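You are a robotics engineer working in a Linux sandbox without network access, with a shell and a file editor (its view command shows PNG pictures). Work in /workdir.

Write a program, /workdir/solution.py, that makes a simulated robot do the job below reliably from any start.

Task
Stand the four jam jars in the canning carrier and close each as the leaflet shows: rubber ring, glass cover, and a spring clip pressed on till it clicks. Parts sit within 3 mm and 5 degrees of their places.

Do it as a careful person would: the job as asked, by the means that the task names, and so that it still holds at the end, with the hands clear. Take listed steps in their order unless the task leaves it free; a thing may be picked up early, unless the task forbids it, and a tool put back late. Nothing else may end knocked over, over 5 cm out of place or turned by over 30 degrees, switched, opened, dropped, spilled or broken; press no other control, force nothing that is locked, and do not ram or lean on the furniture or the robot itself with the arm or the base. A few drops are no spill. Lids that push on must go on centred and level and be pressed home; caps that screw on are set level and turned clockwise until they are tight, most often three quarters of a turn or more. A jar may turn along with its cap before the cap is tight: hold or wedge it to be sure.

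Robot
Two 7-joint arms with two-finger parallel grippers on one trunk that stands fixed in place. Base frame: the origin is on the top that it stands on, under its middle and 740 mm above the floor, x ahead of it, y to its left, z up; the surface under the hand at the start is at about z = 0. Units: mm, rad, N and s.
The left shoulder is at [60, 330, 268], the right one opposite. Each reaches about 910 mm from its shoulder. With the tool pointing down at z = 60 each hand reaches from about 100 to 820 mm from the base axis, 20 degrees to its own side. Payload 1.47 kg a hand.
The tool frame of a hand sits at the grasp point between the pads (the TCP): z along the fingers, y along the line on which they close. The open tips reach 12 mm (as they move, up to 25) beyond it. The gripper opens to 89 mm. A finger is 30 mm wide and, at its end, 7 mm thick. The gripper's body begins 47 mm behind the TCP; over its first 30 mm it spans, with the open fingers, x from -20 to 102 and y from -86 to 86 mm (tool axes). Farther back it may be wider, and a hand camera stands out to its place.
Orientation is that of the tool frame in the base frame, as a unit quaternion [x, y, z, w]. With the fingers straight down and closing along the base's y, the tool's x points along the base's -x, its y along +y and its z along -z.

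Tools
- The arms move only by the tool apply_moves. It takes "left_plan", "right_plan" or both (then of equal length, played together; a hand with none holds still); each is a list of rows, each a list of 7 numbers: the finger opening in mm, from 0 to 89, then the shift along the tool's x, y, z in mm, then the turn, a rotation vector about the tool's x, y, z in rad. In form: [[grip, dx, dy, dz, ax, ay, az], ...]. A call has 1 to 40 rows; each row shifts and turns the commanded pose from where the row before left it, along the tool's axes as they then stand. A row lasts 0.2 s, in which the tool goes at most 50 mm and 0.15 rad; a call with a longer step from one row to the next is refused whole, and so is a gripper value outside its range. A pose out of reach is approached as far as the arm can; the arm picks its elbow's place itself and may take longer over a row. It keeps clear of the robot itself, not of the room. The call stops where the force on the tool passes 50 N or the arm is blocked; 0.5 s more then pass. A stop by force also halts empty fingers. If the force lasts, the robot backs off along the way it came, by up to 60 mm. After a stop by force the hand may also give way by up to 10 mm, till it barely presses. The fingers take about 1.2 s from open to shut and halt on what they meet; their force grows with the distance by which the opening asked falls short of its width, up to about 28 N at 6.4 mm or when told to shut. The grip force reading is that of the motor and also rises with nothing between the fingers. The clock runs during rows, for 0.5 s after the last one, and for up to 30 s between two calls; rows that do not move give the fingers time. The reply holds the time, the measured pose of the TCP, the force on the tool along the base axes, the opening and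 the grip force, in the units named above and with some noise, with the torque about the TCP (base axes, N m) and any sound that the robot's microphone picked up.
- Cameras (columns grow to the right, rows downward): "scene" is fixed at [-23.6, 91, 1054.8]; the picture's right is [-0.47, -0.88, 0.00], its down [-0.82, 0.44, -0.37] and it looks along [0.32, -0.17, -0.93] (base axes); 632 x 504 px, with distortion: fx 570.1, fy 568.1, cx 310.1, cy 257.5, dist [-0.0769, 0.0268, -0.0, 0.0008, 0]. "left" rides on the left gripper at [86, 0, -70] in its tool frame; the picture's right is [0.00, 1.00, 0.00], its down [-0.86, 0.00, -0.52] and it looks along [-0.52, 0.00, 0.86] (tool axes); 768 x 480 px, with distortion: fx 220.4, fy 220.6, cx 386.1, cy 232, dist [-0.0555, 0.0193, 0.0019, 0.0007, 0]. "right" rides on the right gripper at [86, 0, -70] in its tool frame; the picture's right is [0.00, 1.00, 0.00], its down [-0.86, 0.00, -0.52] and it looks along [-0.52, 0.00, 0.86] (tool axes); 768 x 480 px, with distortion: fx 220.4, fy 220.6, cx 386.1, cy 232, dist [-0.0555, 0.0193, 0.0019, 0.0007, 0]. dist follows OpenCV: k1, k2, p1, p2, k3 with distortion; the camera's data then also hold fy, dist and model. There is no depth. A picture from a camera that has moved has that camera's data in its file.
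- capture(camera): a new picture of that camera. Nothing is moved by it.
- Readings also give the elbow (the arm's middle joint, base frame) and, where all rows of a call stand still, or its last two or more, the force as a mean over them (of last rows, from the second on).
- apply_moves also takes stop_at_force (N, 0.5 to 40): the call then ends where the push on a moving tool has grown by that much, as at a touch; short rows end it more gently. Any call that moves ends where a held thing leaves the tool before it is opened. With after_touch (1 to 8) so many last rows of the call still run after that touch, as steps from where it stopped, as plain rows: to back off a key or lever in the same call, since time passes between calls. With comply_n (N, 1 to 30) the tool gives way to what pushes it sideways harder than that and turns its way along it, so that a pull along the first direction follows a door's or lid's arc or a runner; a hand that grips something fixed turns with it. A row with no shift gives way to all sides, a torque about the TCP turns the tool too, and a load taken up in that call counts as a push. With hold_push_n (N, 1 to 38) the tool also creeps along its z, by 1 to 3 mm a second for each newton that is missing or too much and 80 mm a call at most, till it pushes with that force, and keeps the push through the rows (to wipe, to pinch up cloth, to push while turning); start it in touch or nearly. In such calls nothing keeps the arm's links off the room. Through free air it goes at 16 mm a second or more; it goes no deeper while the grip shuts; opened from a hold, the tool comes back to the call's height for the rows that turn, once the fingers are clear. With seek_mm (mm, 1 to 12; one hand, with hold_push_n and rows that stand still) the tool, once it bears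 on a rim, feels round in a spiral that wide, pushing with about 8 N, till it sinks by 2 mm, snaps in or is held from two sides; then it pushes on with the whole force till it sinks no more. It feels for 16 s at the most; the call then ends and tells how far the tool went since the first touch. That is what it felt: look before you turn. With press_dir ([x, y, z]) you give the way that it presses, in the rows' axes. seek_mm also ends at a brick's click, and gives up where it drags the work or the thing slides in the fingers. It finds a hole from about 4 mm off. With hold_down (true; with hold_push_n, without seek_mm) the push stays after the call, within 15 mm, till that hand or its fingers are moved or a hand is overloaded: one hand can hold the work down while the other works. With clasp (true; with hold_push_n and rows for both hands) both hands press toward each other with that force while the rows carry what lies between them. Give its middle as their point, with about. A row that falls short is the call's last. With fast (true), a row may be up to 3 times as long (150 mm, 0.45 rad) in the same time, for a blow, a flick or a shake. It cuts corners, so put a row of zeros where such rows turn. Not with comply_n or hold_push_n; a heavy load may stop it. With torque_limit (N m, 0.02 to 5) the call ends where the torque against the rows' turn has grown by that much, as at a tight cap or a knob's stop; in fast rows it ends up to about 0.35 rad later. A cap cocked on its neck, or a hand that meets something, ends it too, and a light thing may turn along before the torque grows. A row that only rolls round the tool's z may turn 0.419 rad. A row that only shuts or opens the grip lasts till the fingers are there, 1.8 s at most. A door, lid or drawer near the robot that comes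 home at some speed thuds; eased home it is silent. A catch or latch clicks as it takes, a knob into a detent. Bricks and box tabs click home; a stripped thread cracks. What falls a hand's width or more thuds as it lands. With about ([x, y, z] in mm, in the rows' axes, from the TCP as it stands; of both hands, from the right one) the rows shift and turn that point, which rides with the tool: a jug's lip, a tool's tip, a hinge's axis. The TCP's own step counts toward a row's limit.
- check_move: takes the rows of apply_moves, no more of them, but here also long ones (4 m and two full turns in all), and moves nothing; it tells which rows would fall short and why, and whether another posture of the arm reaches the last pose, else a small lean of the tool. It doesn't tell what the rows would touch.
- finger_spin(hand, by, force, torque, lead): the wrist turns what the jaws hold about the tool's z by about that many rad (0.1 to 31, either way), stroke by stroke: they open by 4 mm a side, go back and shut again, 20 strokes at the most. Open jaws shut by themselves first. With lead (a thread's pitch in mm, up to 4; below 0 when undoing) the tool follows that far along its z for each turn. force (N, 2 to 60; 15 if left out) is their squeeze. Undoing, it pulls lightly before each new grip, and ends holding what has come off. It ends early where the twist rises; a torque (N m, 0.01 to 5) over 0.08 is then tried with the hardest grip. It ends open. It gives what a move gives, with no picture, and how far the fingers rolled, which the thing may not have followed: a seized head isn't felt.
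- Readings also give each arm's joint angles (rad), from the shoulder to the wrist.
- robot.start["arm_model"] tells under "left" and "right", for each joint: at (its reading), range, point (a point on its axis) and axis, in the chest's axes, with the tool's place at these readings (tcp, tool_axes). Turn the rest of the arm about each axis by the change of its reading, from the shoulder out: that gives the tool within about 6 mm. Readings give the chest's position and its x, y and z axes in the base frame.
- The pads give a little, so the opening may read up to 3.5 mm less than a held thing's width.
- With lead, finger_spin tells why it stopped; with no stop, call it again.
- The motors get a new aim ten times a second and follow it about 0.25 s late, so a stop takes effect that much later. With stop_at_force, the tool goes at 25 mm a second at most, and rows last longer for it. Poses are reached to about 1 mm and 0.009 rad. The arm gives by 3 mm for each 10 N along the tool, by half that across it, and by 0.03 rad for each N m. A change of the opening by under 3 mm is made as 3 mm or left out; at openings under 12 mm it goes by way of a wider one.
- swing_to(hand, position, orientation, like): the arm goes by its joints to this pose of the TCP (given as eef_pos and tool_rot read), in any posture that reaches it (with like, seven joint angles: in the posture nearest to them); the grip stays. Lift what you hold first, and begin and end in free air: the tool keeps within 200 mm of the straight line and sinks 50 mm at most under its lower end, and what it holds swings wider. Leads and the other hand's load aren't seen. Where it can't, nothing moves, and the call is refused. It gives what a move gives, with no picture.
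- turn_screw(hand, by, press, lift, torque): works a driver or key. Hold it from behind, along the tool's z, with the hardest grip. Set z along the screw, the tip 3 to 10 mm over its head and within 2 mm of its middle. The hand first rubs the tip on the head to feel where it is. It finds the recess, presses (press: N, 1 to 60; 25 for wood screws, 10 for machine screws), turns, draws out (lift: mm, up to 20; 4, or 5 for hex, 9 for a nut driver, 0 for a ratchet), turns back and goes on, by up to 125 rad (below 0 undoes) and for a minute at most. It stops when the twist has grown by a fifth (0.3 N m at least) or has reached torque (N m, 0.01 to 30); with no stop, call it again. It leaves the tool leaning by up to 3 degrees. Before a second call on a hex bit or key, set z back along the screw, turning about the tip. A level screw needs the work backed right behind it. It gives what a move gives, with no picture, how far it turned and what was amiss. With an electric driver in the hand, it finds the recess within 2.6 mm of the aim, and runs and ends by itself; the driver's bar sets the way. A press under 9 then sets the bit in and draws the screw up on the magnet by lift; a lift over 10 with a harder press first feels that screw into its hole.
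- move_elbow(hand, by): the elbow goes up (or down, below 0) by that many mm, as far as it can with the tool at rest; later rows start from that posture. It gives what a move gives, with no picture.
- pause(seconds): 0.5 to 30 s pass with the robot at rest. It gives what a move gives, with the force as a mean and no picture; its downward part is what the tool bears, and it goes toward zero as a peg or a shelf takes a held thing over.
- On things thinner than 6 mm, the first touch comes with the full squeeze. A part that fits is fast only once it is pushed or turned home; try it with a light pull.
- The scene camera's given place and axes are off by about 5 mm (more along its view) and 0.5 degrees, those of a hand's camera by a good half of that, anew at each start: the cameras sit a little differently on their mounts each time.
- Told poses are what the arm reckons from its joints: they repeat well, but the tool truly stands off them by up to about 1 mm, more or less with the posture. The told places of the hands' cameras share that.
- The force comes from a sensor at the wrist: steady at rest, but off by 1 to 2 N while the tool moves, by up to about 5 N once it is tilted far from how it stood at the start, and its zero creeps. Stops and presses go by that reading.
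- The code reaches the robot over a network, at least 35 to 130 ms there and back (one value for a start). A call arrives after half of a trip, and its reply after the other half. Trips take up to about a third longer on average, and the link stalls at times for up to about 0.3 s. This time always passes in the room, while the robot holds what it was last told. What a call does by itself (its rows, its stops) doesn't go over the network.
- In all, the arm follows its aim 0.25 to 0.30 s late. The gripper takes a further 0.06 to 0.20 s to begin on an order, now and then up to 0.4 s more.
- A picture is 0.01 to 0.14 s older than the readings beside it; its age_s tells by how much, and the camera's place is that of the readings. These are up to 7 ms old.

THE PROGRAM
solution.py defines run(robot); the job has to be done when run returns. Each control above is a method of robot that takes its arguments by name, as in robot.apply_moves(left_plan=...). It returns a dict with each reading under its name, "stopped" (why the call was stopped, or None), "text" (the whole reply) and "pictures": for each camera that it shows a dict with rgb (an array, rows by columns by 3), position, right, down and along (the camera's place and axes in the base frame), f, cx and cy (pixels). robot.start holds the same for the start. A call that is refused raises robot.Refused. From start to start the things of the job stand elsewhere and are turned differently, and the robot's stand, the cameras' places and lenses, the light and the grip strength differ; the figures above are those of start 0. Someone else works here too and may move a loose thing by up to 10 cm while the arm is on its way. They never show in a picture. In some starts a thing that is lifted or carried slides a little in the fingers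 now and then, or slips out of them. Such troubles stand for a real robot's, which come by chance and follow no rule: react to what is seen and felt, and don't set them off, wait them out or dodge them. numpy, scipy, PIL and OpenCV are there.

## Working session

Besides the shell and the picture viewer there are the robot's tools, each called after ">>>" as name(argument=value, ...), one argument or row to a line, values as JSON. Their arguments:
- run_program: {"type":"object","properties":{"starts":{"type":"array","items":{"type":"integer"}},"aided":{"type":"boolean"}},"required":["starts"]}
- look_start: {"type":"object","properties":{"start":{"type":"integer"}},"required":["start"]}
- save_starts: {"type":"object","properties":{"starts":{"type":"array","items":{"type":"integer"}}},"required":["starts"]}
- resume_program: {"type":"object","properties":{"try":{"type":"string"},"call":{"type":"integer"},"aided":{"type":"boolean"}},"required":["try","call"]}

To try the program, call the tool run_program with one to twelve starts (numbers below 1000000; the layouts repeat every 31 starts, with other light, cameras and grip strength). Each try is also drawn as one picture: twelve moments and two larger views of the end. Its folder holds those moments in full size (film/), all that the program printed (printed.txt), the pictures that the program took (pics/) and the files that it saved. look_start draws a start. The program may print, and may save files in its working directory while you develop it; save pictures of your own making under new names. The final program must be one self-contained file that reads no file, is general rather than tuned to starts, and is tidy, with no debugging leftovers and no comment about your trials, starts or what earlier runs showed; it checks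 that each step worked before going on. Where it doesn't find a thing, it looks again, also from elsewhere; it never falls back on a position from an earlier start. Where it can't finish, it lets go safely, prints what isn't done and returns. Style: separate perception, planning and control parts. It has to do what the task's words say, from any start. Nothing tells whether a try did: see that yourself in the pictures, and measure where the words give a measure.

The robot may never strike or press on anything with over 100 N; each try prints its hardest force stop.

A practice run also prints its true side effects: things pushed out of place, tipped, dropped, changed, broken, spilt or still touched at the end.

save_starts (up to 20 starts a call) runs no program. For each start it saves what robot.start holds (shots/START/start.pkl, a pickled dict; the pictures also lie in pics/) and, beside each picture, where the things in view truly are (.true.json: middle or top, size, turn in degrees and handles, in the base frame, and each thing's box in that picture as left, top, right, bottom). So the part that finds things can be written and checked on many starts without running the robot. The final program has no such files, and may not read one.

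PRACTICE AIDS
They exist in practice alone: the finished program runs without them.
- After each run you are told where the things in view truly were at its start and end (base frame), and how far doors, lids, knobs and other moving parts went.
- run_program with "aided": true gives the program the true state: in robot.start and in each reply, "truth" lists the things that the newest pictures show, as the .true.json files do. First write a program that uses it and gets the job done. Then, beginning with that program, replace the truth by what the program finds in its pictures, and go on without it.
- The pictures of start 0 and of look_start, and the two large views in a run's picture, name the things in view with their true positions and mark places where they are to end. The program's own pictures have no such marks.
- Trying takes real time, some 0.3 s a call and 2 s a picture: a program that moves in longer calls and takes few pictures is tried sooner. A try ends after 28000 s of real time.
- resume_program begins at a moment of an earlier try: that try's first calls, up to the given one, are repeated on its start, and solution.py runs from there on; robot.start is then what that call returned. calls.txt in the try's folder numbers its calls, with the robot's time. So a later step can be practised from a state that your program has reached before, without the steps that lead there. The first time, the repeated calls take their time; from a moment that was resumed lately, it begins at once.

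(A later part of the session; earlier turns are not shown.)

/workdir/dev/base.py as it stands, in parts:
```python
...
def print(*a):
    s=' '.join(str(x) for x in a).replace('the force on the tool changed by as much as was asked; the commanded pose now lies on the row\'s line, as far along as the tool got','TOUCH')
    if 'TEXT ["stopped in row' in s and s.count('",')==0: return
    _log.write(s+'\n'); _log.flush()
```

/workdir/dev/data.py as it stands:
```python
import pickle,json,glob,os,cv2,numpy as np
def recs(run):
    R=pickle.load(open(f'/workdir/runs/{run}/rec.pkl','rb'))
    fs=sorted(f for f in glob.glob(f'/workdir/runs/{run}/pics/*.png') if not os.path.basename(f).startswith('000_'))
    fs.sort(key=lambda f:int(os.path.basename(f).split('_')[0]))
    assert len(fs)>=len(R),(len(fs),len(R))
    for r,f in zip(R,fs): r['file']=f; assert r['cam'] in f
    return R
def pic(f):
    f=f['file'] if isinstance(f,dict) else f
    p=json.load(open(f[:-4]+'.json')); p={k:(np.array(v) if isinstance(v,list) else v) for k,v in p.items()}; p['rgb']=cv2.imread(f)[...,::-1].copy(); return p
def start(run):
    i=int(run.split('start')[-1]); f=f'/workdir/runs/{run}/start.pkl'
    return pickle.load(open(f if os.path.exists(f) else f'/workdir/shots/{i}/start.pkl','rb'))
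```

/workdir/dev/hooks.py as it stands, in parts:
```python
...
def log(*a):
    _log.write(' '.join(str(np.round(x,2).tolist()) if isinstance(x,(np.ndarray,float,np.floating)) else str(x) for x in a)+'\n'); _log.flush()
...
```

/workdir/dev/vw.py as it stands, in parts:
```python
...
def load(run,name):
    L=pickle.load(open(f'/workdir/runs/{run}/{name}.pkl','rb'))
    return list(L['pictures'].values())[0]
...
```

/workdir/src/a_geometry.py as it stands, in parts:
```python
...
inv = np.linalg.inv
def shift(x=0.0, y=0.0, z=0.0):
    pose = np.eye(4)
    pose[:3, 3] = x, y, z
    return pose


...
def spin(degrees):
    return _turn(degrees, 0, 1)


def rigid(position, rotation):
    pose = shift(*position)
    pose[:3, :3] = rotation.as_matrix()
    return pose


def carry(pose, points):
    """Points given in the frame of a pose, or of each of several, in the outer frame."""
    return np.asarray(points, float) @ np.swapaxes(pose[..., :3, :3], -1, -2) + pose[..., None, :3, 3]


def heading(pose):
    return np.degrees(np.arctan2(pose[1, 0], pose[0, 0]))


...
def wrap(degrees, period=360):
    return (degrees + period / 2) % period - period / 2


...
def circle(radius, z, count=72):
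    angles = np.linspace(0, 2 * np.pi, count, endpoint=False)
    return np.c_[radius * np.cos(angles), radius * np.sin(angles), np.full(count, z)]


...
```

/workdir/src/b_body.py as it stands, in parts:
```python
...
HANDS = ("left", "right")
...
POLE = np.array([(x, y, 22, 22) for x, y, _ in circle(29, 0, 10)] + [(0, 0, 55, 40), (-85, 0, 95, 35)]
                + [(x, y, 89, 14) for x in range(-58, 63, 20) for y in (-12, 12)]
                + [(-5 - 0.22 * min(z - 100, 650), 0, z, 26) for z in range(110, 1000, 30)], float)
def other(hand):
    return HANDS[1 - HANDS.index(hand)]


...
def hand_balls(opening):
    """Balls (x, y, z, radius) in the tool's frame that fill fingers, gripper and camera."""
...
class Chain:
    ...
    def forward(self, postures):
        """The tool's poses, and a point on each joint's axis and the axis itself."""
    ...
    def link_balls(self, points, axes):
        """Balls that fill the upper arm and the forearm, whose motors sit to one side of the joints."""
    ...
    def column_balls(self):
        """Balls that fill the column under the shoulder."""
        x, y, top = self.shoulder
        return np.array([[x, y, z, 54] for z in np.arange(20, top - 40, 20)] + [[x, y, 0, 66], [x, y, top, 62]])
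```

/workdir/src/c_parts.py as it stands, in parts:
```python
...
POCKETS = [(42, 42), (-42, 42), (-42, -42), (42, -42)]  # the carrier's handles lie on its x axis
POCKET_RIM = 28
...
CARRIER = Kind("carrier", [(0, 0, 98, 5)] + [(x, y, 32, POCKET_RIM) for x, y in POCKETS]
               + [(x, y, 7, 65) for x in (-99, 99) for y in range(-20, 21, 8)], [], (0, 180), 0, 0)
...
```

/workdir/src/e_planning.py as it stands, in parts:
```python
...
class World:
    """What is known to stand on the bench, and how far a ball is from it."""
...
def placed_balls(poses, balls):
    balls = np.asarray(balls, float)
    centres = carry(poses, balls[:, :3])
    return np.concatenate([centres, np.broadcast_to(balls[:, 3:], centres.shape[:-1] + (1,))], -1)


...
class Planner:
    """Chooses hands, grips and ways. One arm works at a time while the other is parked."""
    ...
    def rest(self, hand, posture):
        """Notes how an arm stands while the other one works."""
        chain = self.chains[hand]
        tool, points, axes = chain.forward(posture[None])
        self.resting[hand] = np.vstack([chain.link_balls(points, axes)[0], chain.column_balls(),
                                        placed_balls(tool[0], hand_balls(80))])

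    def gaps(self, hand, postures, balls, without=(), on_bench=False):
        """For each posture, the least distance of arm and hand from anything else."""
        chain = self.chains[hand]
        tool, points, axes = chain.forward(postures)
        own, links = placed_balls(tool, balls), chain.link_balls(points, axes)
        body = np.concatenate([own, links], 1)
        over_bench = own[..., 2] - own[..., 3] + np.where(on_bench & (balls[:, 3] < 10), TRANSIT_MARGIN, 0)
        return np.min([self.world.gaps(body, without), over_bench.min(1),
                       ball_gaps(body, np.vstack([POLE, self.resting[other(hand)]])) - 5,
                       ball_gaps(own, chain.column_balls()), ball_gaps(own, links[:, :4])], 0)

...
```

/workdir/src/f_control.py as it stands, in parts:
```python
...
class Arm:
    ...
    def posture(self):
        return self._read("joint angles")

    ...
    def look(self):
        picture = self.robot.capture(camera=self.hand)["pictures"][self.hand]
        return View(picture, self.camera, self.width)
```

View /workdir/view/a.png

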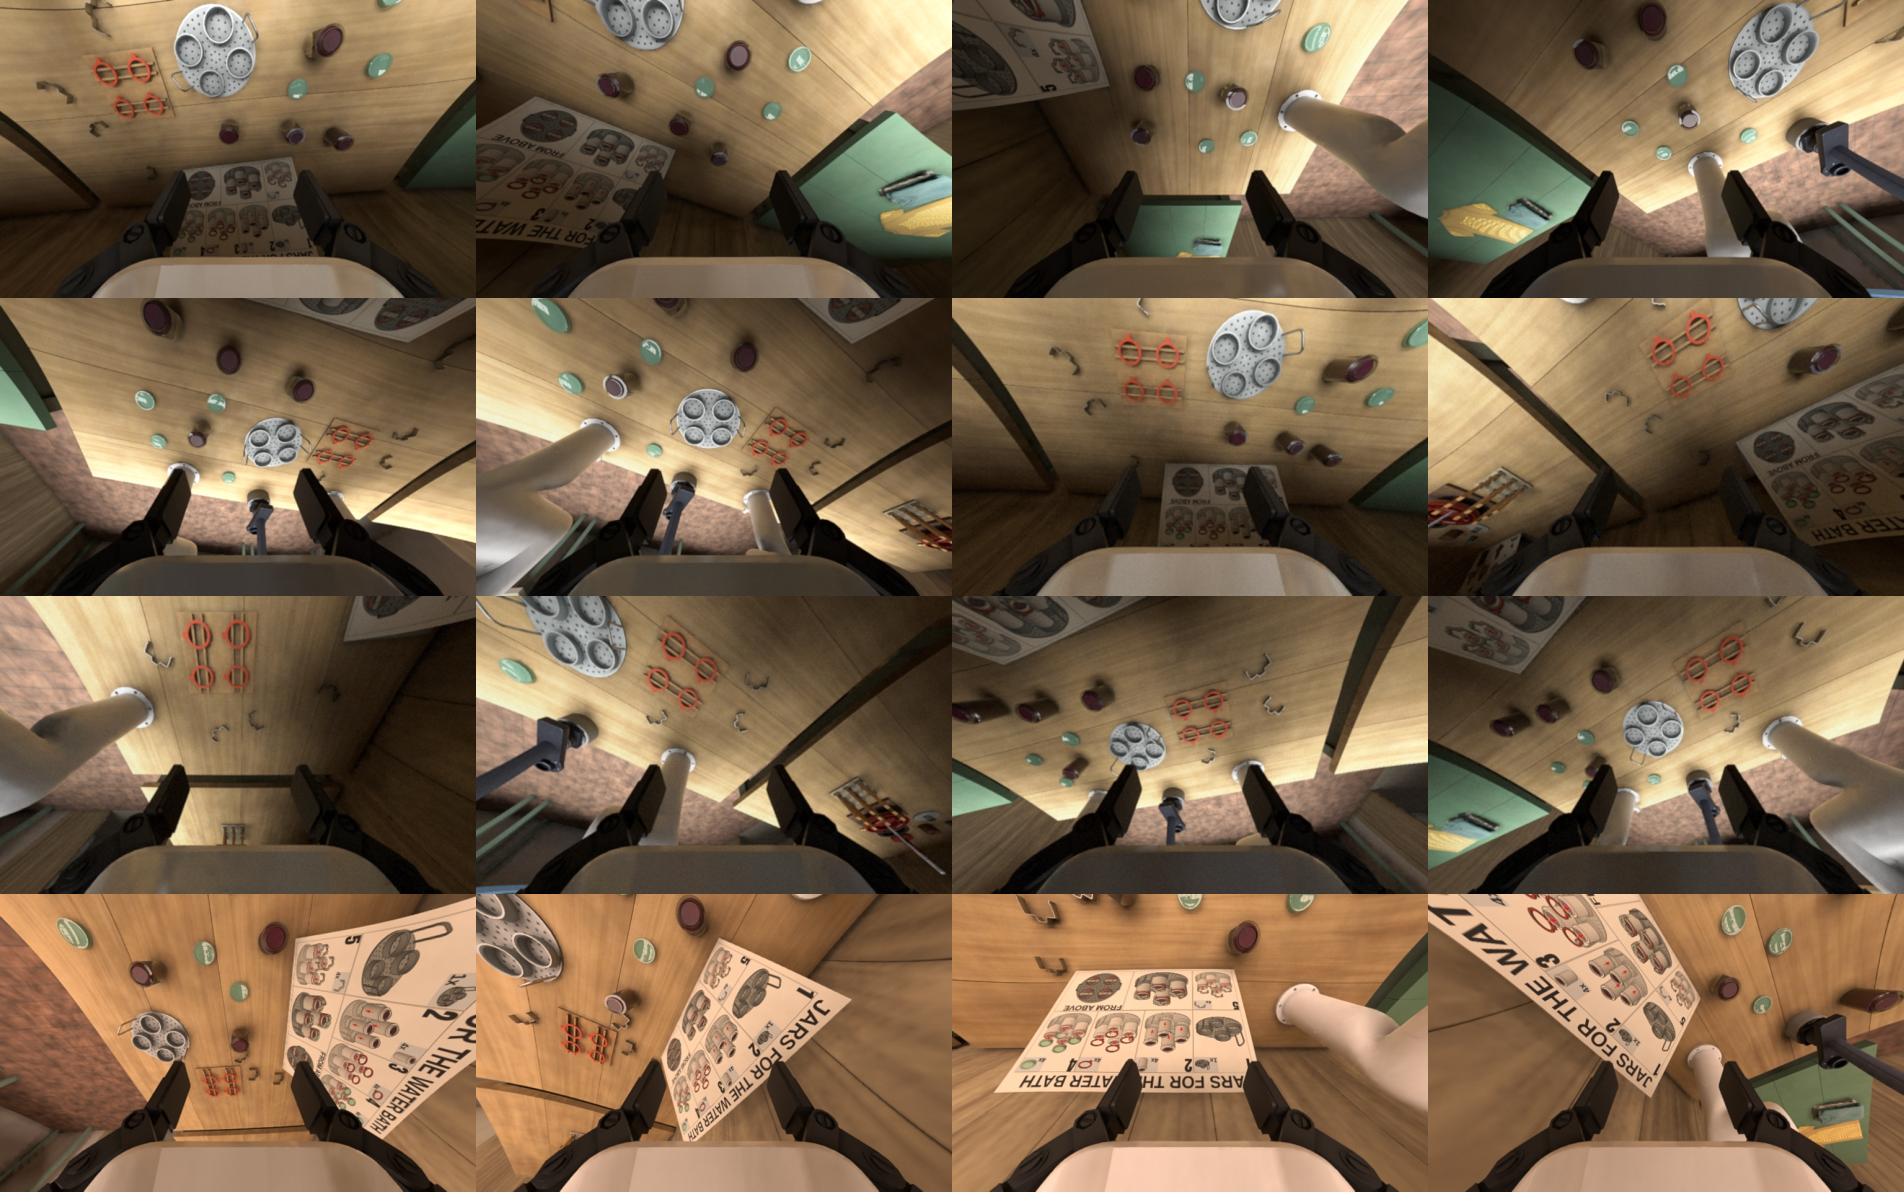

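```bash
cd /workdir/src; cat > d_perception.py <<'E'

# ======================================================================================
# Perception
# ======================================================================================

def told_pose(picture):
    axes = np.transpose([picture["right"], picture["down"], picture["along"]])
    return rigid(picture["position"], Rotation.from_matrix(axes))


def blur(image, sigma):
    return cv2.GaussianBlur(image, (0, 0), sigma)


def lookup(image, pixels):
    """An image's values at pixels given as an array of (column, row)."""
    flat = np.asarray(pixels, np.float32).reshape(-1, 2)
    padded = np.resize(flat, (len(flat) // 1024 + 1, 1024, 2))
    values = cv2.remap(image, padded, None, cv2.INTER_LINEAR, borderMode=cv2.BORDER_REPLICATE)
    return values.reshape(-1, *image.shape[2:])[:len(flat)].reshape(np.shape(pixels)[:-1] + image.shape[2:])


class HandCamera:
    """A hand's camera: its lens, where it is told to sit, and the correction found for that."""
    COARSE = 4

    def __init__(self, picture, tool):
        self.mount = inv(tool) @ told_pose(picture)
        self.correction = np.eye(4)
        self.focus = np.array([picture["f"], picture.get("fy", picture["f"])])
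        self.middle = np.array([picture["cx"], picture["cy"]])
        self.distortion = np.array(picture.get("dist", np.zeros(5)), float)
        self.size = np.array(picture["rgb"].shape[1::-1])
        pixels = np.stack(np.meshgrid(*(np.arange(0.0, side, self.COARSE) for side in self.size)), -1)
        self.coarse_rays = self.rays(pixels.reshape(-1, 2)).reshape(*pixels.shape[:2], 3).astype(np.float32)

    def rays(self, pixels):
        flat = cv2.undistortPoints(((pixels - self.middle) / self.focus)[:, None], np.eye(3), self.distortion)[:, 0]
        rays = np.c_[flat, np.ones(len(flat))]
        return rays / np.linalg.norm(rays, axis=1, keepdims=True)

    def pixels(self, points):
        """Where points given in the camera's frame appear."""
        x, y = np.moveaxis(np.clip(points[..., :2] / np.maximum(points[..., 2:], 1), -3, 3), -1, 0)
        k1, k2, p1, p2, k3 = self.distortion
        r2 = x * x + y * y
        scale = 1 + r2 * (k1 + r2 * (k2 + r2 * k3))
        bent = np.stack([x * scale + 2 * p1 * x * y + p2 * (r2 + 2 * x * x),
                         y * scale + 2 * p2 * x * y + p1 * (r2 + 2 * y * y)], -1)
        return bent * self.focus + self.middle


class View:
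    """A picture, with the balls of the robot that stand in its way."""

    def __init__(self, picture, camera, in_the_way):
        self.camera, self.told = camera, told_pose(picture)
        self.log = np.log(picture["rgb"].astype(np.float32) + 6)
        self.brightness = self.log.mean(2)
        centres = carry(inv(self.pose), in_the_way[:, :3]).astype(np.float32)
        along = camera.coarse_rays @ centres.T
        miss = (centres ** 2).sum(1) - along ** 2
        hit = (along > 0) & (miss < (in_the_way[:, 3] + 4) ** 2) & (np.linalg.norm(centres, axis=1) > 45)
        self.free_depth = np.where(hit, along, 1e4).min(2).astype(np.float32)

    @property
    def pose(self):
        return self.told @ self.camera.correction

    def project(self, points):
        pose = self.pose
        return self.camera.pixels((points - pose[:3, 3]) @ pose[:3, :3])

    def sees(self, points):
        pixels = self.project(points)
        inside = ((pixels > 3) & (pixels < self.camera.size - 4)).all(-1)
        return inside & (np.linalg.norm(points - self.pose[:3, 3], axis=-1)
                         < lookup(self.free_depth, pixels / self.camera.COARSE))


# ---- the carrier, whose pattern of holes also serves to calibrate the hands' cameras

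HOLES = np.vstack([circle(94.5 * (0.16 * ring - 0.04 - 0.02 * (ring == 6)), 5.8, 6 * ring) for ring in range(1, 7)])


def dot_image(view):
    return blur(view.brightness, 3) - blur(view.brightness, 1.3)


def dots(view):
    """The middles of small dark spots."""
    image = dot_image(view)
    rows, columns = np.nonzero(((image == cv2.dilate(image, np.ones((5, 5)))) & (image > 0.04))[1:-1, 1:-1])
    rows, columns = rows + 1, columns + 1
    peak = image[rows, columns]

    def offset(before, after):
        return 0.5 * (before - after) / (before + after - 2 * peak - 1e-9)

    return np.c_[columns + offset(image[rows, columns - 1], image[rows, columns + 1]),
                 rows + offset(image[rows - 1, columns], image[rows + 1, columns])]


def open_holes(view, carrier):
    """Those holes of the carrier that no pocket's wall hides."""
    holes, eye = carry(carrier, HOLES), carry(inv(carrier), view.pose[None, :3, 3])[0]
    rises = np.linspace(0, POCKET_RIM - 5, 8)[:, None, None] / (eye[2] - HOLES[:, 2:])
    sight = (HOLES + rises * (eye - HOLES))[..., None, :2]
    from_wall = np.abs(np.linalg.norm(sight - POCKETS, axis=-1) - 30)
    return HOLES[(from_wall > 5).all((0, 2)) & view.sees(holes)]


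def search_carrier(view, guess, reach, turns):
    """The pose near the guess at which most holes fall on dark spots."""
    side = np.arange(-100.0 - reach, 101 + reach)
    points = np.stack(np.broadcast_arrays(side[None], side[:, None], HOLES[0, 2]), -1) + guess[:3, 3]
    spots = np.zeros(view.brightness.shape, np.float32)
    spots[tuple(np.round(dots(view)).astype(int).T[::-1])] = 1
    evidence = np.minimum(lookup(blur(spots, 1.5), view.project(points)), 0.05)
    best, count = (-1, None), 2 * reach + 1
    for turn in heading(guess) + np.asarray(turns):
        corners = np.round(carry(spin(turn), HOLES)[:, :2]).astype(int) + 100
        votes = sum(evidence[y:y + count, x:x + count] for x, y in corners)
        y, x = np.unravel_index(votes.argmax(), votes.shape)
        if votes[y, x] > best[0]:
            best = votes[y, x], shift(x - reach, y - reach) @ shift(*guess[:3, 3]) @ spin(turn)
    return best[1]


def match_holes(view, carrier, gate):
    """Holes of the carrier, and the dark spots in the picture that they go with."""
    holes, spots = open_holes(view, carrier), dots(view)
    distances, nearest = cKDTree(spots).query(view.project(carry(carrier, holes)))
    return holes[distances < gate], spots[nearest[distances < gate]]


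def calibrate(views, guess):
    """Corrects the place of the camera that took the views; gives the carrier's pose, or None."""
    camera = views[0].camera
    found = [search_carrier(view, guess, 22, range(0, 180)) for view in views]
    matches = [match_holes(view, pose, 2.2) for view, pose in zip(views, found)]
    start = found[int(np.argmax([len(holes) for holes, _ in matches]))]
    usable = [len(holes) > 25 and abs(wrap(heading(pose) - heading(start), 180)) < 4
              for (holes, _), pose in zip(matches, found)]
    if sum(usable) < 2:
        return None
    matches = [(carry(spin(180 * round((heading(pose) - heading(start)) / 180)), holes), spots[:len(holes)])
               if good else (np.zeros((0, 3)), np.zeros((0, 2)))
               for (holes, spots), pose, good in zip(matches, found, usable)]

    def apply(values):
        camera.correction = rigid(values[:3], Rotation.from_rotvec(values[3:6], degrees=True))
        return start @ shift(*values[6:8]) @ spin(values[8])

    def errors(values):
        carrier = apply(values)
        misses = [(view.project(carry(carrier, holes)) - spots).ravel() for view, (holes, spots) in zip(views, matches)]
        return np.concatenate(misses + [values[:6] * [0.1, 0.1, 0.1, 1, 1, 1]])

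    values = np.zeros(9)
    for gate in (1.5, 1.0):
        values = least_squares(errors, values, loss="soft_l1", f_scale=0.4).x
        matches = [match_holes(view, apply(values), gate) for view in views]
    return apply(least_squares(errors, values, loss="soft_l1", f_scale=0.4).x)
E
python3 - <<'E'
s=open('/workdir/src/f_control.py').read()
s=s.replace("return View(picture, self.camera, self.width)","return View(picture, self.camera, self.planner.robot_balls(self.hand, self.posture, self.pose, self.width))")
open('/workdir/src/f_control.py','w').write(s)
s=open('/workdir/src/e_planning.py').read()
s=s.replace("    def gaps(self, hand, postures","""    def robot_balls(self, hand, posture, tool, opening):
        \"\"\"The balls of the whole robot while this hand works.\"\"\"
        chain = self.chains[hand]
        return np.vstack([chain.link_balls(*chain.forward(posture[None])[1:])[0], chain.column_balls(),
                          placed_balls(tool, hand_balls(opening)), self.resting[other(hand)], POLE])

    def gaps(self, hand, postures""")
open('/workdir/src/e_planning.py','w').write(s)
E
cd ../dev; cat > env.py <<'E'
import os,glob,time,sys
os.chdir('/tmp'); sys.path[:0]=['/workdir/dev','/workdir']
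from vw import grid,zoom
from data import *
exec(''.join(open(f).read() for f in sorted(glob.glob('/workdir/src/[a-z]_*.py'))))
exec(open('/workdir/dev/hooks.py').read())
np.set_printoptions(precision=2,suppress=True,linewidth=170)
class Run:
    def __init__(s,run):
        s.name=run; s.R=recs(run); s.start=start(run); s.w=World(); s.p=Planner(s.start,s.w)
        for h in HANDS: s.p.rest(h,s.p.parking[h][1])
        s.cam={h:HandCamera(pic(f'/workdir/runs/{run}/pics/000_{h}.png'),s.tool(s.start,h)) for h in HANDS}
        f=f'/workdir/runs/{run}/cal.pkl'
        if os.path.exists(f):
            for h,c in pickle.load(open(f,'rb')).items(): s.cam[h].correction=c
    def tool(s,st,h): return rigid(st[h+'_eef_pos'],Rotation.from_quat(st[h+'_tool_rot']))
    def view(s,r):
        h=r['cam']; st=r['state']; p=pic(r); v=View(p,s.cam[h],s.p.robot_balls(h,np.array(st[h+'_joint angles']),s.tool(st,h),st[h+'_grip_width'])); v.rec=r; v.bgr=p['rgb'][...,::-1].copy(); v.tool=s.tool(st,h); return v
    def views(s,tag,h=None): return [s.view(r) for r in s.R if r['tag'].startswith(tag) and h in (None,r['cam'])]
    def truth(s,tag='survey'):
        d={}
        for r in s.R:
            if r['tag'].startswith(tag):
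                for t in r['truth'] or []: d[(t['name'],tuple(t['centre']))]=t
        return [t for t in map(from_truth,d.values()) if t]
def runs(pat): return [os.path.basename(r) for r in sorted(glob.glob('/workdir/runs/'+pat))]
E
cat > t_cal.py <<'E'
exec(open('/workdir/dev/env.py').read())
for run in runs(sys.argv[1]):
    r=Run(run); K=[t for t in r.truth() if t.kind is CARRIER][0].pose; out={}
    for h in HANDS:
        r.cam[h].correction=np.eye(4); V=r.views('calib',h); t=time.time()
        c=calibrate(V,shift(*(K[:3,3]+[6,-6,0])))
        if c is None: print(run,h,'FAIL'); continue
        C=r.cam[h].correction; out[h]=C; M=[match_holes(v,c,1.0) for v in V]
        print(run,h[0],C[:3,3],Rotation.from_matrix(C[:3,:3]).as_rotvec(degrees=True),'err',(c-K)[:2,3],round(wrap(heading(c)-heading(K),180),1),[len(m[0]) for m in M],np.array([np.std(v.project(carry(c,m[0]))-m[1]) for v,m in zip(V,M)]),round(time.time()-t,1))
    pickle.dump(out,open(f'/workdir/runs/{run}/cal.pkl','wb'))
E
python3 t_cal.py '012*'; python3 t_cal.py '011_start0'
```

```text
012_start1 l [-1.91 -1.38  3.66] [-0.16  0.08  0.03] err [-0.44 -0.25] 0.2 [66, 68, 68] [0.14 0.09 0.1 ] 0.3
012_start1 r [-0.99  0.3   0.82] [0.03 0.22 0.1 ] err [ 1.21 -0.28] -60.2 [54, 53, 51] [0.23 0.19 0.21] 0.3
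012_start12 left FAIL
012_start12 r [0.07 1.36 2.31] [ 0.12 -0.    0.01] err [-0.14 -0.63] 0.6 [67, 61, 67] [0.14 0.12 0.14] 0.3
012_start16 left FAIL
012_start16 r [-3.38  0.26 -0.38] [ 0.12 -0.28 -0.12] err [ 0.82 -0.44] 0.5 [68, 68] [0.09 0.08] 0.2
012_start22 l [1.14 1.75 1.46] [ 0.09  0.26 -0.39] err [0.28 0.29] 60.3 [55, 55, 53] [0.22 0.23 0.15] 0.3
012_start22 r [-0.62 -1.91  6.44] [ 0.03 -0.07 -0.04] err [-0.41  0.45] 60.3 [41, 27, 40] [0.26 0.26 0.26] 0.3
012_start23 l [2.98 2.38 3.16] [ 0.22 -0.2  -0.13] err [-0.54 -1.32] 0.5 [56, 49, 57] [0.15 0.08 0.14] 0.3
012_start23 right FAIL
012_start30 l [ 0.21  0.26 -0.16] [-0.11 -0.02  0.15] err [ 0.49 -0.96] -60.6 [56, 54, 54] [0.17 0.19 0.18] 0.3
012_start30 right FAIL
012_start4 l [ 0.58  2.13 -1.44] [-0.26 -0.03  0.1 ] err [1.22 0.4 ] -0.2 [68, 68, 68] [0.11 0.1  0.09] 0.3
012_start4 right FAIL
012_start6 l [-1.07 -0.02  3.04] [0.02 0.18 0.15] err [0.26 0.12] 59.5 [52, 52, 56] [0.18 0.21 0.17] 0.3
012_start6 right FAIL
012_start8 l [ 1.14 -0.36  2.1 ] [-0.18  0.05 -0.1 ] err [-0.1   1.08] -60.5 [57, 52, 55] [0.21 0.2  0.17] 0.3
012_start8 right FAIL
012_start9 l [-0.92 -0.52 -0.9 ] [-0.01  0.3   0.11] err [-0.54  0.43] 60.7 [56, 52, 54] [0.21 0.2  0.2 ] 0.3
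012_start9 r [-0.41 -2.7   0.3 ] [-0.18  0.1  -0.21] err [ 1.1  -0.26] 0.4 [59, 58, 62] [0.17 0.11 0.16] 0.3
011_start0 l [-1.77 -2.05  5.83] [ 0.18 -0.04 -0.04] err [0.04 0.61] -0.5 [66, 67, 68] [0.15 0.14 0.13] 0.3
011_start0 r [ 1.55  0.29 -3.75] [-0.26 -0.14 -0.14] err [-0.57 -0.66] -0.2 [66, 68, 68] [0.09 0.11 0.11] 0.3
```

```bash
cd /workdir && ls -la . src dev runs && cat build.sh && wc -l src/*.py dev/*.py
```

```text
.:
total 84
drwxr-xr-x 10 agent agent  4096 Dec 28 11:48 .
drwxr-xr-x 22 root  root   4096 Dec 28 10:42 ..
drwxr-xr-x  2 agent agent  4096 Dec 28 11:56 __pycache__
-rwxr-xr-x  1 agent agent   218 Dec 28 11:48 build.sh
drwxr-xr-x  2 agent agent  4096 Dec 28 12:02 dev
drwxr-xr-x  2 agent agent  4096 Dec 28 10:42 pics
drwxr-xr-x 22 agent agent  4096 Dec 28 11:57 runs
drwxr-xr-x 42 agent agent  4096 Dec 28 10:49 shots
-rw-r--r--  1 agent agent 35464 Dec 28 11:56 solution.py
drwxr-xr-x  2 agent agent  4096 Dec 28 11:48 src
drwxr-xr-x  3 agent agent  4096 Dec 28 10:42 start0
-rw-r--r--  1 agent agent   716 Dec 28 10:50 truth.py
drwxr-xr-x  2 agent agent  4096 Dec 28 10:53 view

dev:
total 108
drwxr-xr-x  2 agent agent 4096 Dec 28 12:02 .
drwxr-xr-x 10 agent agent 4096 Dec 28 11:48 ..
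-rw-r--r--  1 agent agent 6255 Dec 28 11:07 base.py
-rw-r--r--  1 agent agent  446 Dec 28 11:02 cal0.pkl
-rw-r--r--  1 agent agent 2137 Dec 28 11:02 cal0.py
-rw-r--r--  1 agent agent 3027 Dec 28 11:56 collect.py
-rw-r--r--  1 agent agent  816 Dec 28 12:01 data.py
-rw-r--r--  1 agent agent 1541 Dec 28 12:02 env.py
-rw-r--r--  1 agent agent 1127 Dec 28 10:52 ex1.py
-rw-r--r--  1 agent agent 1441 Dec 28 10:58 ex2.py
-rw-r--r--  1 agent agent 1743 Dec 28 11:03 ex3.py
-rw-r--r--  1 agent agent  894 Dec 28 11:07 ex4.py
-rw-r--r--  1 agent agent  456 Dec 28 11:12 ex5.py
-rw-r--r--  1 agent agent 1116 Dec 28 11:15 ex6.py
-rw-r--r--  1 agent agent 2158 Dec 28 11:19 ex7.py
-rw-r--r--  1 agent agent  729 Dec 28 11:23 ex8.py
-rw-r--r--  1 agent agent 1362 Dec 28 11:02 geo0.py
-rw-r--r--  1 agent agent 2778 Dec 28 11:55 hooks.py
-rw-r--r--  1 agent agent  904 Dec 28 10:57 kin0.py
-rw-r--r--  1 agent agent  814 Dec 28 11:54 ov.py
-rw-r--r--  1 agent agent  750 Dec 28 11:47 ov2.py
-rw-r--r--  1 agent agent 3753 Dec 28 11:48 simplan.py
-rw-r--r--  1 agent agent  857 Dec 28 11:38 spd.py
-rw-r--r--  1 agent agent  573 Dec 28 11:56 t1.py
-rw-r--r--  1 agent agent  748 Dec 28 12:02 t_cal.py
-rw-r--r--  1 agent agent 2437 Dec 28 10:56 vw.py

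runs:
total 88
drwxr-xr-x 22 agent agent 4096 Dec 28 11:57 .
drwxr-xr-x 10 agent agent 4096 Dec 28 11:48 ..
drwxr-xr-x  4 agent agent 4096 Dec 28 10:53 003_start0
drwxr-xr-x  4 agent agent 4096 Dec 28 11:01 004_start0
drwxr-xr-x  4 agent agent 4096 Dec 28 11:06 005_start0
drwxr-xr-x  4 agent agent 4096 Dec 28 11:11 006_start0
drwxr-xr-x  4 agent agent 4096 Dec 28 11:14 007_start0
drwxr-xr-x  4 agent agent 4096 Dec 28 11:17 008_start0
drwxr-xr-x  4 agent agent 4096 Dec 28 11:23 009_start0
drwxr-xr-x  4 agent agent 4096 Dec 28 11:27 010_start0
drwxr-xr-x  4 agent agent 4096 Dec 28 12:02 011_start0
drwxr-xr-x  4 agent agent 4096 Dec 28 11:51 011_start16
drwxr-xr-x  4 agent agent 4096 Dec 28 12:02 012_start1
drwxr-xr-x  4 agent agent 4096 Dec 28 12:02 012_start12
drwxr-xr-x  4 agent agent 4096 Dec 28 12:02 012_start16
drwxr-xr-x  4 agent agent 4096 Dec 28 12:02 012_start22
drwxr-xr-x  4 agent agent 4096 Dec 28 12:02 012_start23
drwxr-xr-x  4 agent agent 4096 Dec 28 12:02 012_start30
drwxr-xr-x  4 agent agent 4096 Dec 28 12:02 012_start4
drwxr-xr-x  4 agent agent 4096 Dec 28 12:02 012_start6
drwxr-xr-x  4 agent agent 4096 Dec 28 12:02 012_start8
drwxr-xr-x  4 agent agent 4096 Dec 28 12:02 012_start9

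src:
total 60
drwxr-xr-x  2 agent agent  4096 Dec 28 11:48 .
drwxr-xr-x 10 agent agent  4096 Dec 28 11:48 ..
-rw-r--r--  1 agent agent  2205 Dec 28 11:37 a_geometry.py
-rw-r--r--  1 agent agent  6185 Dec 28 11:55 b_body.py
-rw-r--r--  1 agent agent  4134 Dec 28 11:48 c_parts.py
-rw-r--r--  1 agent agent  7714 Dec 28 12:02 d_perception.py
-rw-r--r--  1 agent agent 13209 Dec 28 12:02 e_planning.py
-rw-r--r--  1 agent agent  4263 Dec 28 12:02 f_control.py
#!/bin/bash
# usage: build.sh [extra dev files]  -> solution.py
cd /workdir; cat src/[a-z]_*.py "$@" > solution.py; python3 -m pyflakes solution.py 2>/dev/null | grep -v hooks | head; python3 -m py_compile solution.py
   82 src/a_geometry.py
  110 src/b_body.py
   80 src/c_parts.py
  164 src/d_perception.py
  264 src/e_planning.py
   98 src/f_control.py
  112 dev/base.py
   42 dev/cal0.py
   52 dev/collect.py
   14 dev/data.py
   26 dev/env.py
   24 dev/ex1.py
   25 dev/ex2.py
   26 dev/ex3.py
   14 dev/ex4.py
    7 dev/ex5.py
   20 dev/ex6.py
   28 dev/ex7.py
   14 dev/ex8.py
   23 dev/geo0.py
   45 dev/hooks.py
   18 dev/kin0.py
   16 dev/ov.py
   12 dev/ov2.py
   51 dev/simplan.py
   13 dev/spd.py
    7 dev/t1.py
   10 dev/t_cal.py
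   40 dev/vw.py
 1437 total
```

```bash
cd /workdir && cat src/a_geometry.py src/b_body.py src/c_parts.py
```

```text
"""Stand four jam jars in the canning carrier and close each with ring, cover and clip.

The file has five parts: geometry, the robot's body, perception, planning and control.
Lengths are in mm; angles are in degrees, except for those of the joints.
"""
import heapq
from dataclasses import dataclass, replace

import cv2
import numpy as np
from scipy import ndimage
from scipy.optimize import least_squares
from scipy.spatial import cKDTree
from scipy.spatial.transform import Rotation

# ======================================================================================
# Geometry: poses are 4 x 4 matrices; a part's frame lies in the middle of its underside
# ======================================================================================

inv = np.linalg.inv


def shift(x=0.0, y=0.0, z=0.0):
    pose = np.eye(4)
    pose[:3, 3] = x, y, z
    return pose


def _turn(degrees, i, j):
    c, s = np.cos(np.radians(degrees)), np.sin(np.radians(degrees))
    pose = np.eye(4)
    pose[i, i], pose[i, j], pose[j, i], pose[j, j] = c, -s, s, c
    return pose


def roll(degrees):
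    return _turn(degrees, 1, 2)


def pitch(degrees):
    return _turn(degrees, 2, 0)


def spin(degrees):
    return _turn(degrees, 0, 1)


def rigid(position, rotation):
    pose = shift(*position)
    pose[:3, :3] = rotation.as_matrix()
    return pose


def carry(pose, points):
    """Points given in the frame of a pose, or of each of several, in the outer frame."""
    return np.asarray(points, float) @ np.swapaxes(pose[..., :3, :3], -1, -2) + pose[..., None, :3, 3]


def heading(pose):
    return np.degrees(np.arctan2(pose[1, 0], pose[0, 0]))


def lean(pose):
    return np.degrees(np.arccos(np.clip(pose[..., 2, 2], -1, 1)))


def wrap(degrees, period=360):
    return (degrees + period / 2) % period - period / 2


def apart(a, b):
    """Distance between two poses as seen from above."""
    return float(np.hypot(*(a[:2, 3] - b[:2, 3])))


def circle(radius, z, count=72):
    angles = np.linspace(0, 2 * np.pi, count, endpoint=False)
    return np.c_[radius * np.cos(angles), radius * np.sin(angles), np.full(count, z)]


DOWNWARD = roll(180)  # fingers straight down, camera on the side of +x


# ======================================================================================
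# The robot's body: kinematics and shape
# ======================================================================================

HANDS = ("left", "right")
FINGER_HALF_WIDTH = 15
WRIST_BEHIND = 247
# The camera pole between the arms, as balls (x, y, z, radius): clamp, plate and rod.
POLE = np.array([(x, y, 22, 22) for x, y, _ in circle(29, 0, 10)] + [(0, 0, 55, 40), (-85, 0, 95, 35)]
                + [(x, y, 89, 14) for x in range(-58, 63, 20) for y in (-12, 12)]
                + [(-5 - 0.22 * min(z - 100, 650), 0, z, 26) for z in range(110, 1000, 30)], float)


def other(hand):
    return HANDS[1 - HANDS.index(hand)]


def tip_reach(opening):
    """How far the fingertips stand beyond the TCP; they swing forward as they shut."""
    return np.sqrt(55 ** 2 - (opening / 2 - 8.9) ** 2) - 29.8


def hand_balls(opening):
    """Balls (x, y, z, radius) in the tool's frame that fill fingers, gripper and camera."""
    finger = [(12, 3.5, 3.5, 3.5), (11, 4.5, 11, 4.5), (10, 5.5, 21, 5.5), (8, 8, 34, 8),
              (3, 16, 48, 13), (0, 25, 62, 16), (0, 27, 78, 17)]
    balls = [(x, side * (opening / 2 + out), tip_reach(opening) - back, radius)
             for side in (-1, 1) for half, out, back, radius in finger for x in sorted({-half, 0, half})]
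    body = [(0, -25, -78, 30), (0, 25, -78, 30), (0, -18, -115, 38), (0, 18, -115, 38), (0, 0, -160, 44),
            (0, 0, -200, 48), (0, 0, -245, 52)]
    camera = [(94, -10, -74, 15), (94, 10, -74, 15), (77, -10, -84, 15), (77, 10, -84, 15), (55, 0, -105, 20)]
    return np.array(balls + body + camera)


class Chain:
    """Kinematics of one arm; every method works on many postures at once."""

    def __init__(self, start, hand):
        model, chest = start["arm_model"][hand], np.array(start["chest position"])
        self.rest, self.limits = np.array(model["at"]), np.array(model["range"])
        self.points = np.array(model["point"]) + chest
        self.axes = np.array(model["axis"]) / np.linalg.norm(model["axis"], axis=1)[:, None]
        self.tool = rigid(model["tcp"] + chest, Rotation.from_matrix(np.transpose(model["tool_axes"])))
        self.shoulder = self.points[0]
        self.sense = np.sign(self.axes[0, 2])

    def forward(self, postures):
        """The tool's poses, and a point on each joint's axis and the axis itself."""
        pose = np.tile(np.eye(4), (len(postures), 1, 1))
        points, axes = [], []
        for joint, (point, axis) in enumerate(zip(self.points, self.axes)):
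            points.append(pose[:, :3, :3] @ point + pose[:, :3, 3])
            axes.append(pose[:, :3, :3] @ axis)
            step = np.tile(np.eye(4), (len(postures), 1, 1))
            step[:, :3, :3] = Rotation.from_rotvec(np.outer(postures[:, joint] - self.rest[joint], axis)).as_matrix()
            step[:, :3, 3] = point - step[:, :3, :3] @ point
            pose = pose @ step
        return pose @ self.tool, np.stack(points, 1), np.stack(axes, 1)

    def seeds(self, poses):
        """Elbow-up postures that point at the poses."""
        wrist = poses[:, :2, 3] - WRIST_BEHIND * poses[:, :2, 2] - self.shoulder[:2]
        postures = np.tile([0, 0.2, 0, 2.0, 0, np.pi - 2.2, 0], (len(poses), 1))
        postures[:, 0] = self.sense * np.arctan2(wrist[:, 1], wrist[:, 0])
        rest = np.swapaxes(self.forward(postures)[0], 1, 2) @ poses
        postures[:, 6] = self.sense * np.arctan2(rest[:, 1, 0] - rest[:, 0, 1], rest[:, 0, 0] + rest[:, 1, 1])
        return postures

    def solve(self, poses, seeds=None):
        """Postures near the seeds that reach the poses, and which of them do so well inside the limits."""
        postures = self.seeds(poses) if seeds is None else seeds.copy()
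        mobility = np.array([1, 1, 0.1, 1, 0.6, 1, 1])
        searching = np.arange(len(poses))
        for _ in range(40):
            tool, points, axes = self.forward(postures[searching])
            goal = poses[searching]
            twist = Rotation.from_matrix(goal[:, :3, :3] @ np.swapaxes(tool[:, :3, :3], 1, 2)).as_rotvec()
            error = np.c_[goal[:, :3, 3] - tool[:, :3, 3], 200 * twist]
            jacobian = np.concatenate([np.cross(axes, tool[:, None, :3, 3] - points), 200 * axes], 2)
            weighted = jacobian * mobility[:, None]
            damped = np.swapaxes(jacobian, 1, 2) @ weighted + 25 * np.eye(6)
            step = (weighted @ np.linalg.solve(damped, error[..., None]))[..., 0]
            postures[searching] += step * 0.4 / np.maximum(np.abs(step).max(1, keepdims=True), 0.4)
            postures[:, 3] = np.clip(postures[:, 3], 0.65, self.limits[3, 1] - 0.07)
            searching = searching[np.abs(error).max(1) > 0.2]
            if not len(searching):
                break
        postures = (postures + np.pi) % (2 * np.pi) - np.pi
        good = ((postures > self.limits[:, 0] + 0.06) & (postures < self.limits[:, 1] - 0.06)).all(1)
        good[searching] = False
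        return postures, good

    def link_balls(self, points, axes):
        """Balls that fill the upper arm and the forearm, whose motors sit to one side of the joints."""
        shoulder, bend, elbow, wrist = (points[:, joint] for joint in (0, 2, 3, 4))
        aside = axes * self.sense
        upper, fore = bend - shoulder, wrist - elbow
        centres = ([shoulder + t * upper + out * aside[:, 1] for t, out in ((0, 72), (0.3, 76), (0.45, 15), (0.65, 0))]
                   + [(shoulder + 0.7 * upper + elbow) / 2, elbow, elbow - 58 * aside[:, 3]]
                   + [wrist - back * aside[:, 4] for back in (0, 60, 120, 180)]
                   + [elbow + 0.25 * fore - 55 * aside[:, 3], wrist - 220 * aside[:, 4] - 15 * aside[:, 3]]
                   + [wrist - back * aside[:, 4] - 45 * aside[:, 5] for back in (0, 70)])
        return np.concatenate([np.stack(centres, 1), np.full((len(points), len(centres), 1), 57)], 2)

    def column_balls(self):
        """Balls that fill the column under the shoulder."""
        x, y, top = self.shoulder
        return np.array([[x, y, z, 54] for z in np.arange(20, top - 40, 20)] + [[x, y, 0, 66], [x, y, top, 62]])


# ======================================================================================
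# The parts: sizes, and the ways to hold them
# ======================================================================================

@dataclass(eq=False)
class Kind:
    name: str
    posts: list  # upright cylinders (x, y, radius, top) that fill the part
    bulk: list  # balls (x, y, z, radius) that wrap it while it is carried
    turns: tuple  # spins that leave it looking the same
    seat: float  # height of its frame when it is in its place
    hover: float  # how far over it the hand stops to look


@dataclass(eq=False)
class Thing:
    kind: Kind
    pose: np.ndarray
    cost: float = 0.0  # for a place that a part may be put: the effort left from there


@dataclass(eq=False)
class Grip:
    hold: np.ndarray  # the tool in the part's frame
    width: float
    opening: float
    cost: float


POCKETS = [(42, 42), (-42, 42), (-42, -42), (42, -42)]  # the carrier's handles lie on its x axis
POCKET_RIM = 28
RACK_TOP = 15
ANY_TURN = tuple(range(0, 360, 15))
CARRIER = Kind("carrier", [(0, 0, 98, 5)] + [(x, y, 32, POCKET_RIM) for x, y in POCKETS]
               + [(x, y, 7, 65) for x in (-99, 99) for y in range(-20, 21, 8)], [], (0, 180), 0, 0)
RACK = Kind("rack", [(x, y, 4, RACK_TOP) for x in (-11, 11) for y in range(-42, 43, 7)], [], (0,), 0, 0)  # under a ring
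JAR = Kind("jar", [(0, 0, 27, 68), (0, 0, 20.5, 75)], [(0, 0, 22, 33), (0, 0, 55, 33)], ANY_TURN, 5, 105)
RING = Kind("ring", [(0, 0, 27.3, 3), (-31, 0, 5, 3)], [(0, 0, 5, 28)], (0,), 73, 55)  # tab toward -x
COVER = Kind("cover", [(0, 0, 27.5, 12)], [(0, 0, 12, 30)], ANY_TURN, 76, 60)
CLIP = Kind("clip", [(0, y, 8, 37 if abs(y) < 10 else 28) for y in (-23, -14, -4, 4, 14, 23)],
            [(0, 0, 18, 36)], (0, 180), 63, 75)  # on its legs, which stand at +y and -y
LYING_CLIP = Kind("clip", [(x, y, 5, 14) for x in (-3, -13, -23) for y in (-27, 27)] + [(-24, -16, 6, 14),
                  (-24, 16, 6, 14), (-29, -5, 8, 14), (-29, 5, 8, 14)], [(-14, 0, 14, 36)], (0,), 0, 65)
CLIP_LAID = shift(z=7) @ pitch(-90)  # the clip's frame in that of a lying clip, whose hump points to -x


def make_grip(point, tilt, width, opening, depth=None, floor=None, across=0.0, yaw=0.0, cost=0.0):
    """Pads on both sides of a point, either a given depth past it or down to a given height.

    With a tilt above zero the hand leans away from its camera.
    """
    if depth is None:
        angle = np.radians(tilt)
        depth = (point[2] - floor - FINGER_HALF_WIDTH * abs(np.sin(angle)) - across * np.sin(angle)) / np.cos(angle)
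    hold = shift(*point) @ spin(yaw) @ DOWNWARD @ pitch(tilt) @ shift(-across, 0, depth - tip_reach(width))
    return Grip(hold, width, opening, cost)


def low_grip(point, tilt, width, opening, floor, **more):
    """A grip on a flat part, which a leaning finger meets with its lower corner."""
    return make_grip(point, tilt, width, opening, floor=floor, across=np.clip(-tilt / 3, -9, 9), **more)


TILTS = (0, 15, -15, 30, -30, 45)
GRIPS = {
    JAR: [make_grip((0, 0, 66), tilt, 54, 78, depth=24, cost=abs(tilt) / 8) for tilt in TILTS],
    RING: [make_grip((-28.2, 0, 3), tilt, 10, 20, floor=floor, across=FINGER_HALF_WIDTH, cost=cost)
           for tilt, floor, cost in ((-8, -3.5, 0), (0, -3, 1), (-20, -3.5, 3), (10, -7.5, 4), (-32, -3.5, 6))],
    COVER: [low_grip((0, 0, 10), tilt, 55, 72, 2.5, cost=abs(tilt) / 6) for tilt in TILTS],
    CLIP: [make_grip((0, 0, 32), 0, 21.6, 32, floor=27.3)],
    LYING_CLIP: sorted([low_grip((-15, 0, 10), tilt, 61, 76, 2, yaw=yaw, cost=abs(tilt) / 10)
                        for tilt in TILTS for yaw in (0, 180)]
                       + [low_grip((-31.7, 0, 10), tilt, 10.5, 26, 2, yaw=yaw, cost=2 + abs(tilt) / 10)
                          for tilt in TILTS for yaw in (90, 270)], key=lambda grip: grip.cost),
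}
# Taken by its legs with the hand leaning over its hump, a lying clip can be turned on to its feet.
RAISING_GRIPS = [make_grip((-21, 0, 1.5), tilt, 61, 76, depth=0, across=-FINGER_HALF_WIDTH, cost=cost)
                 for tilt, cost in ((55, 0), (62, 1))]
```

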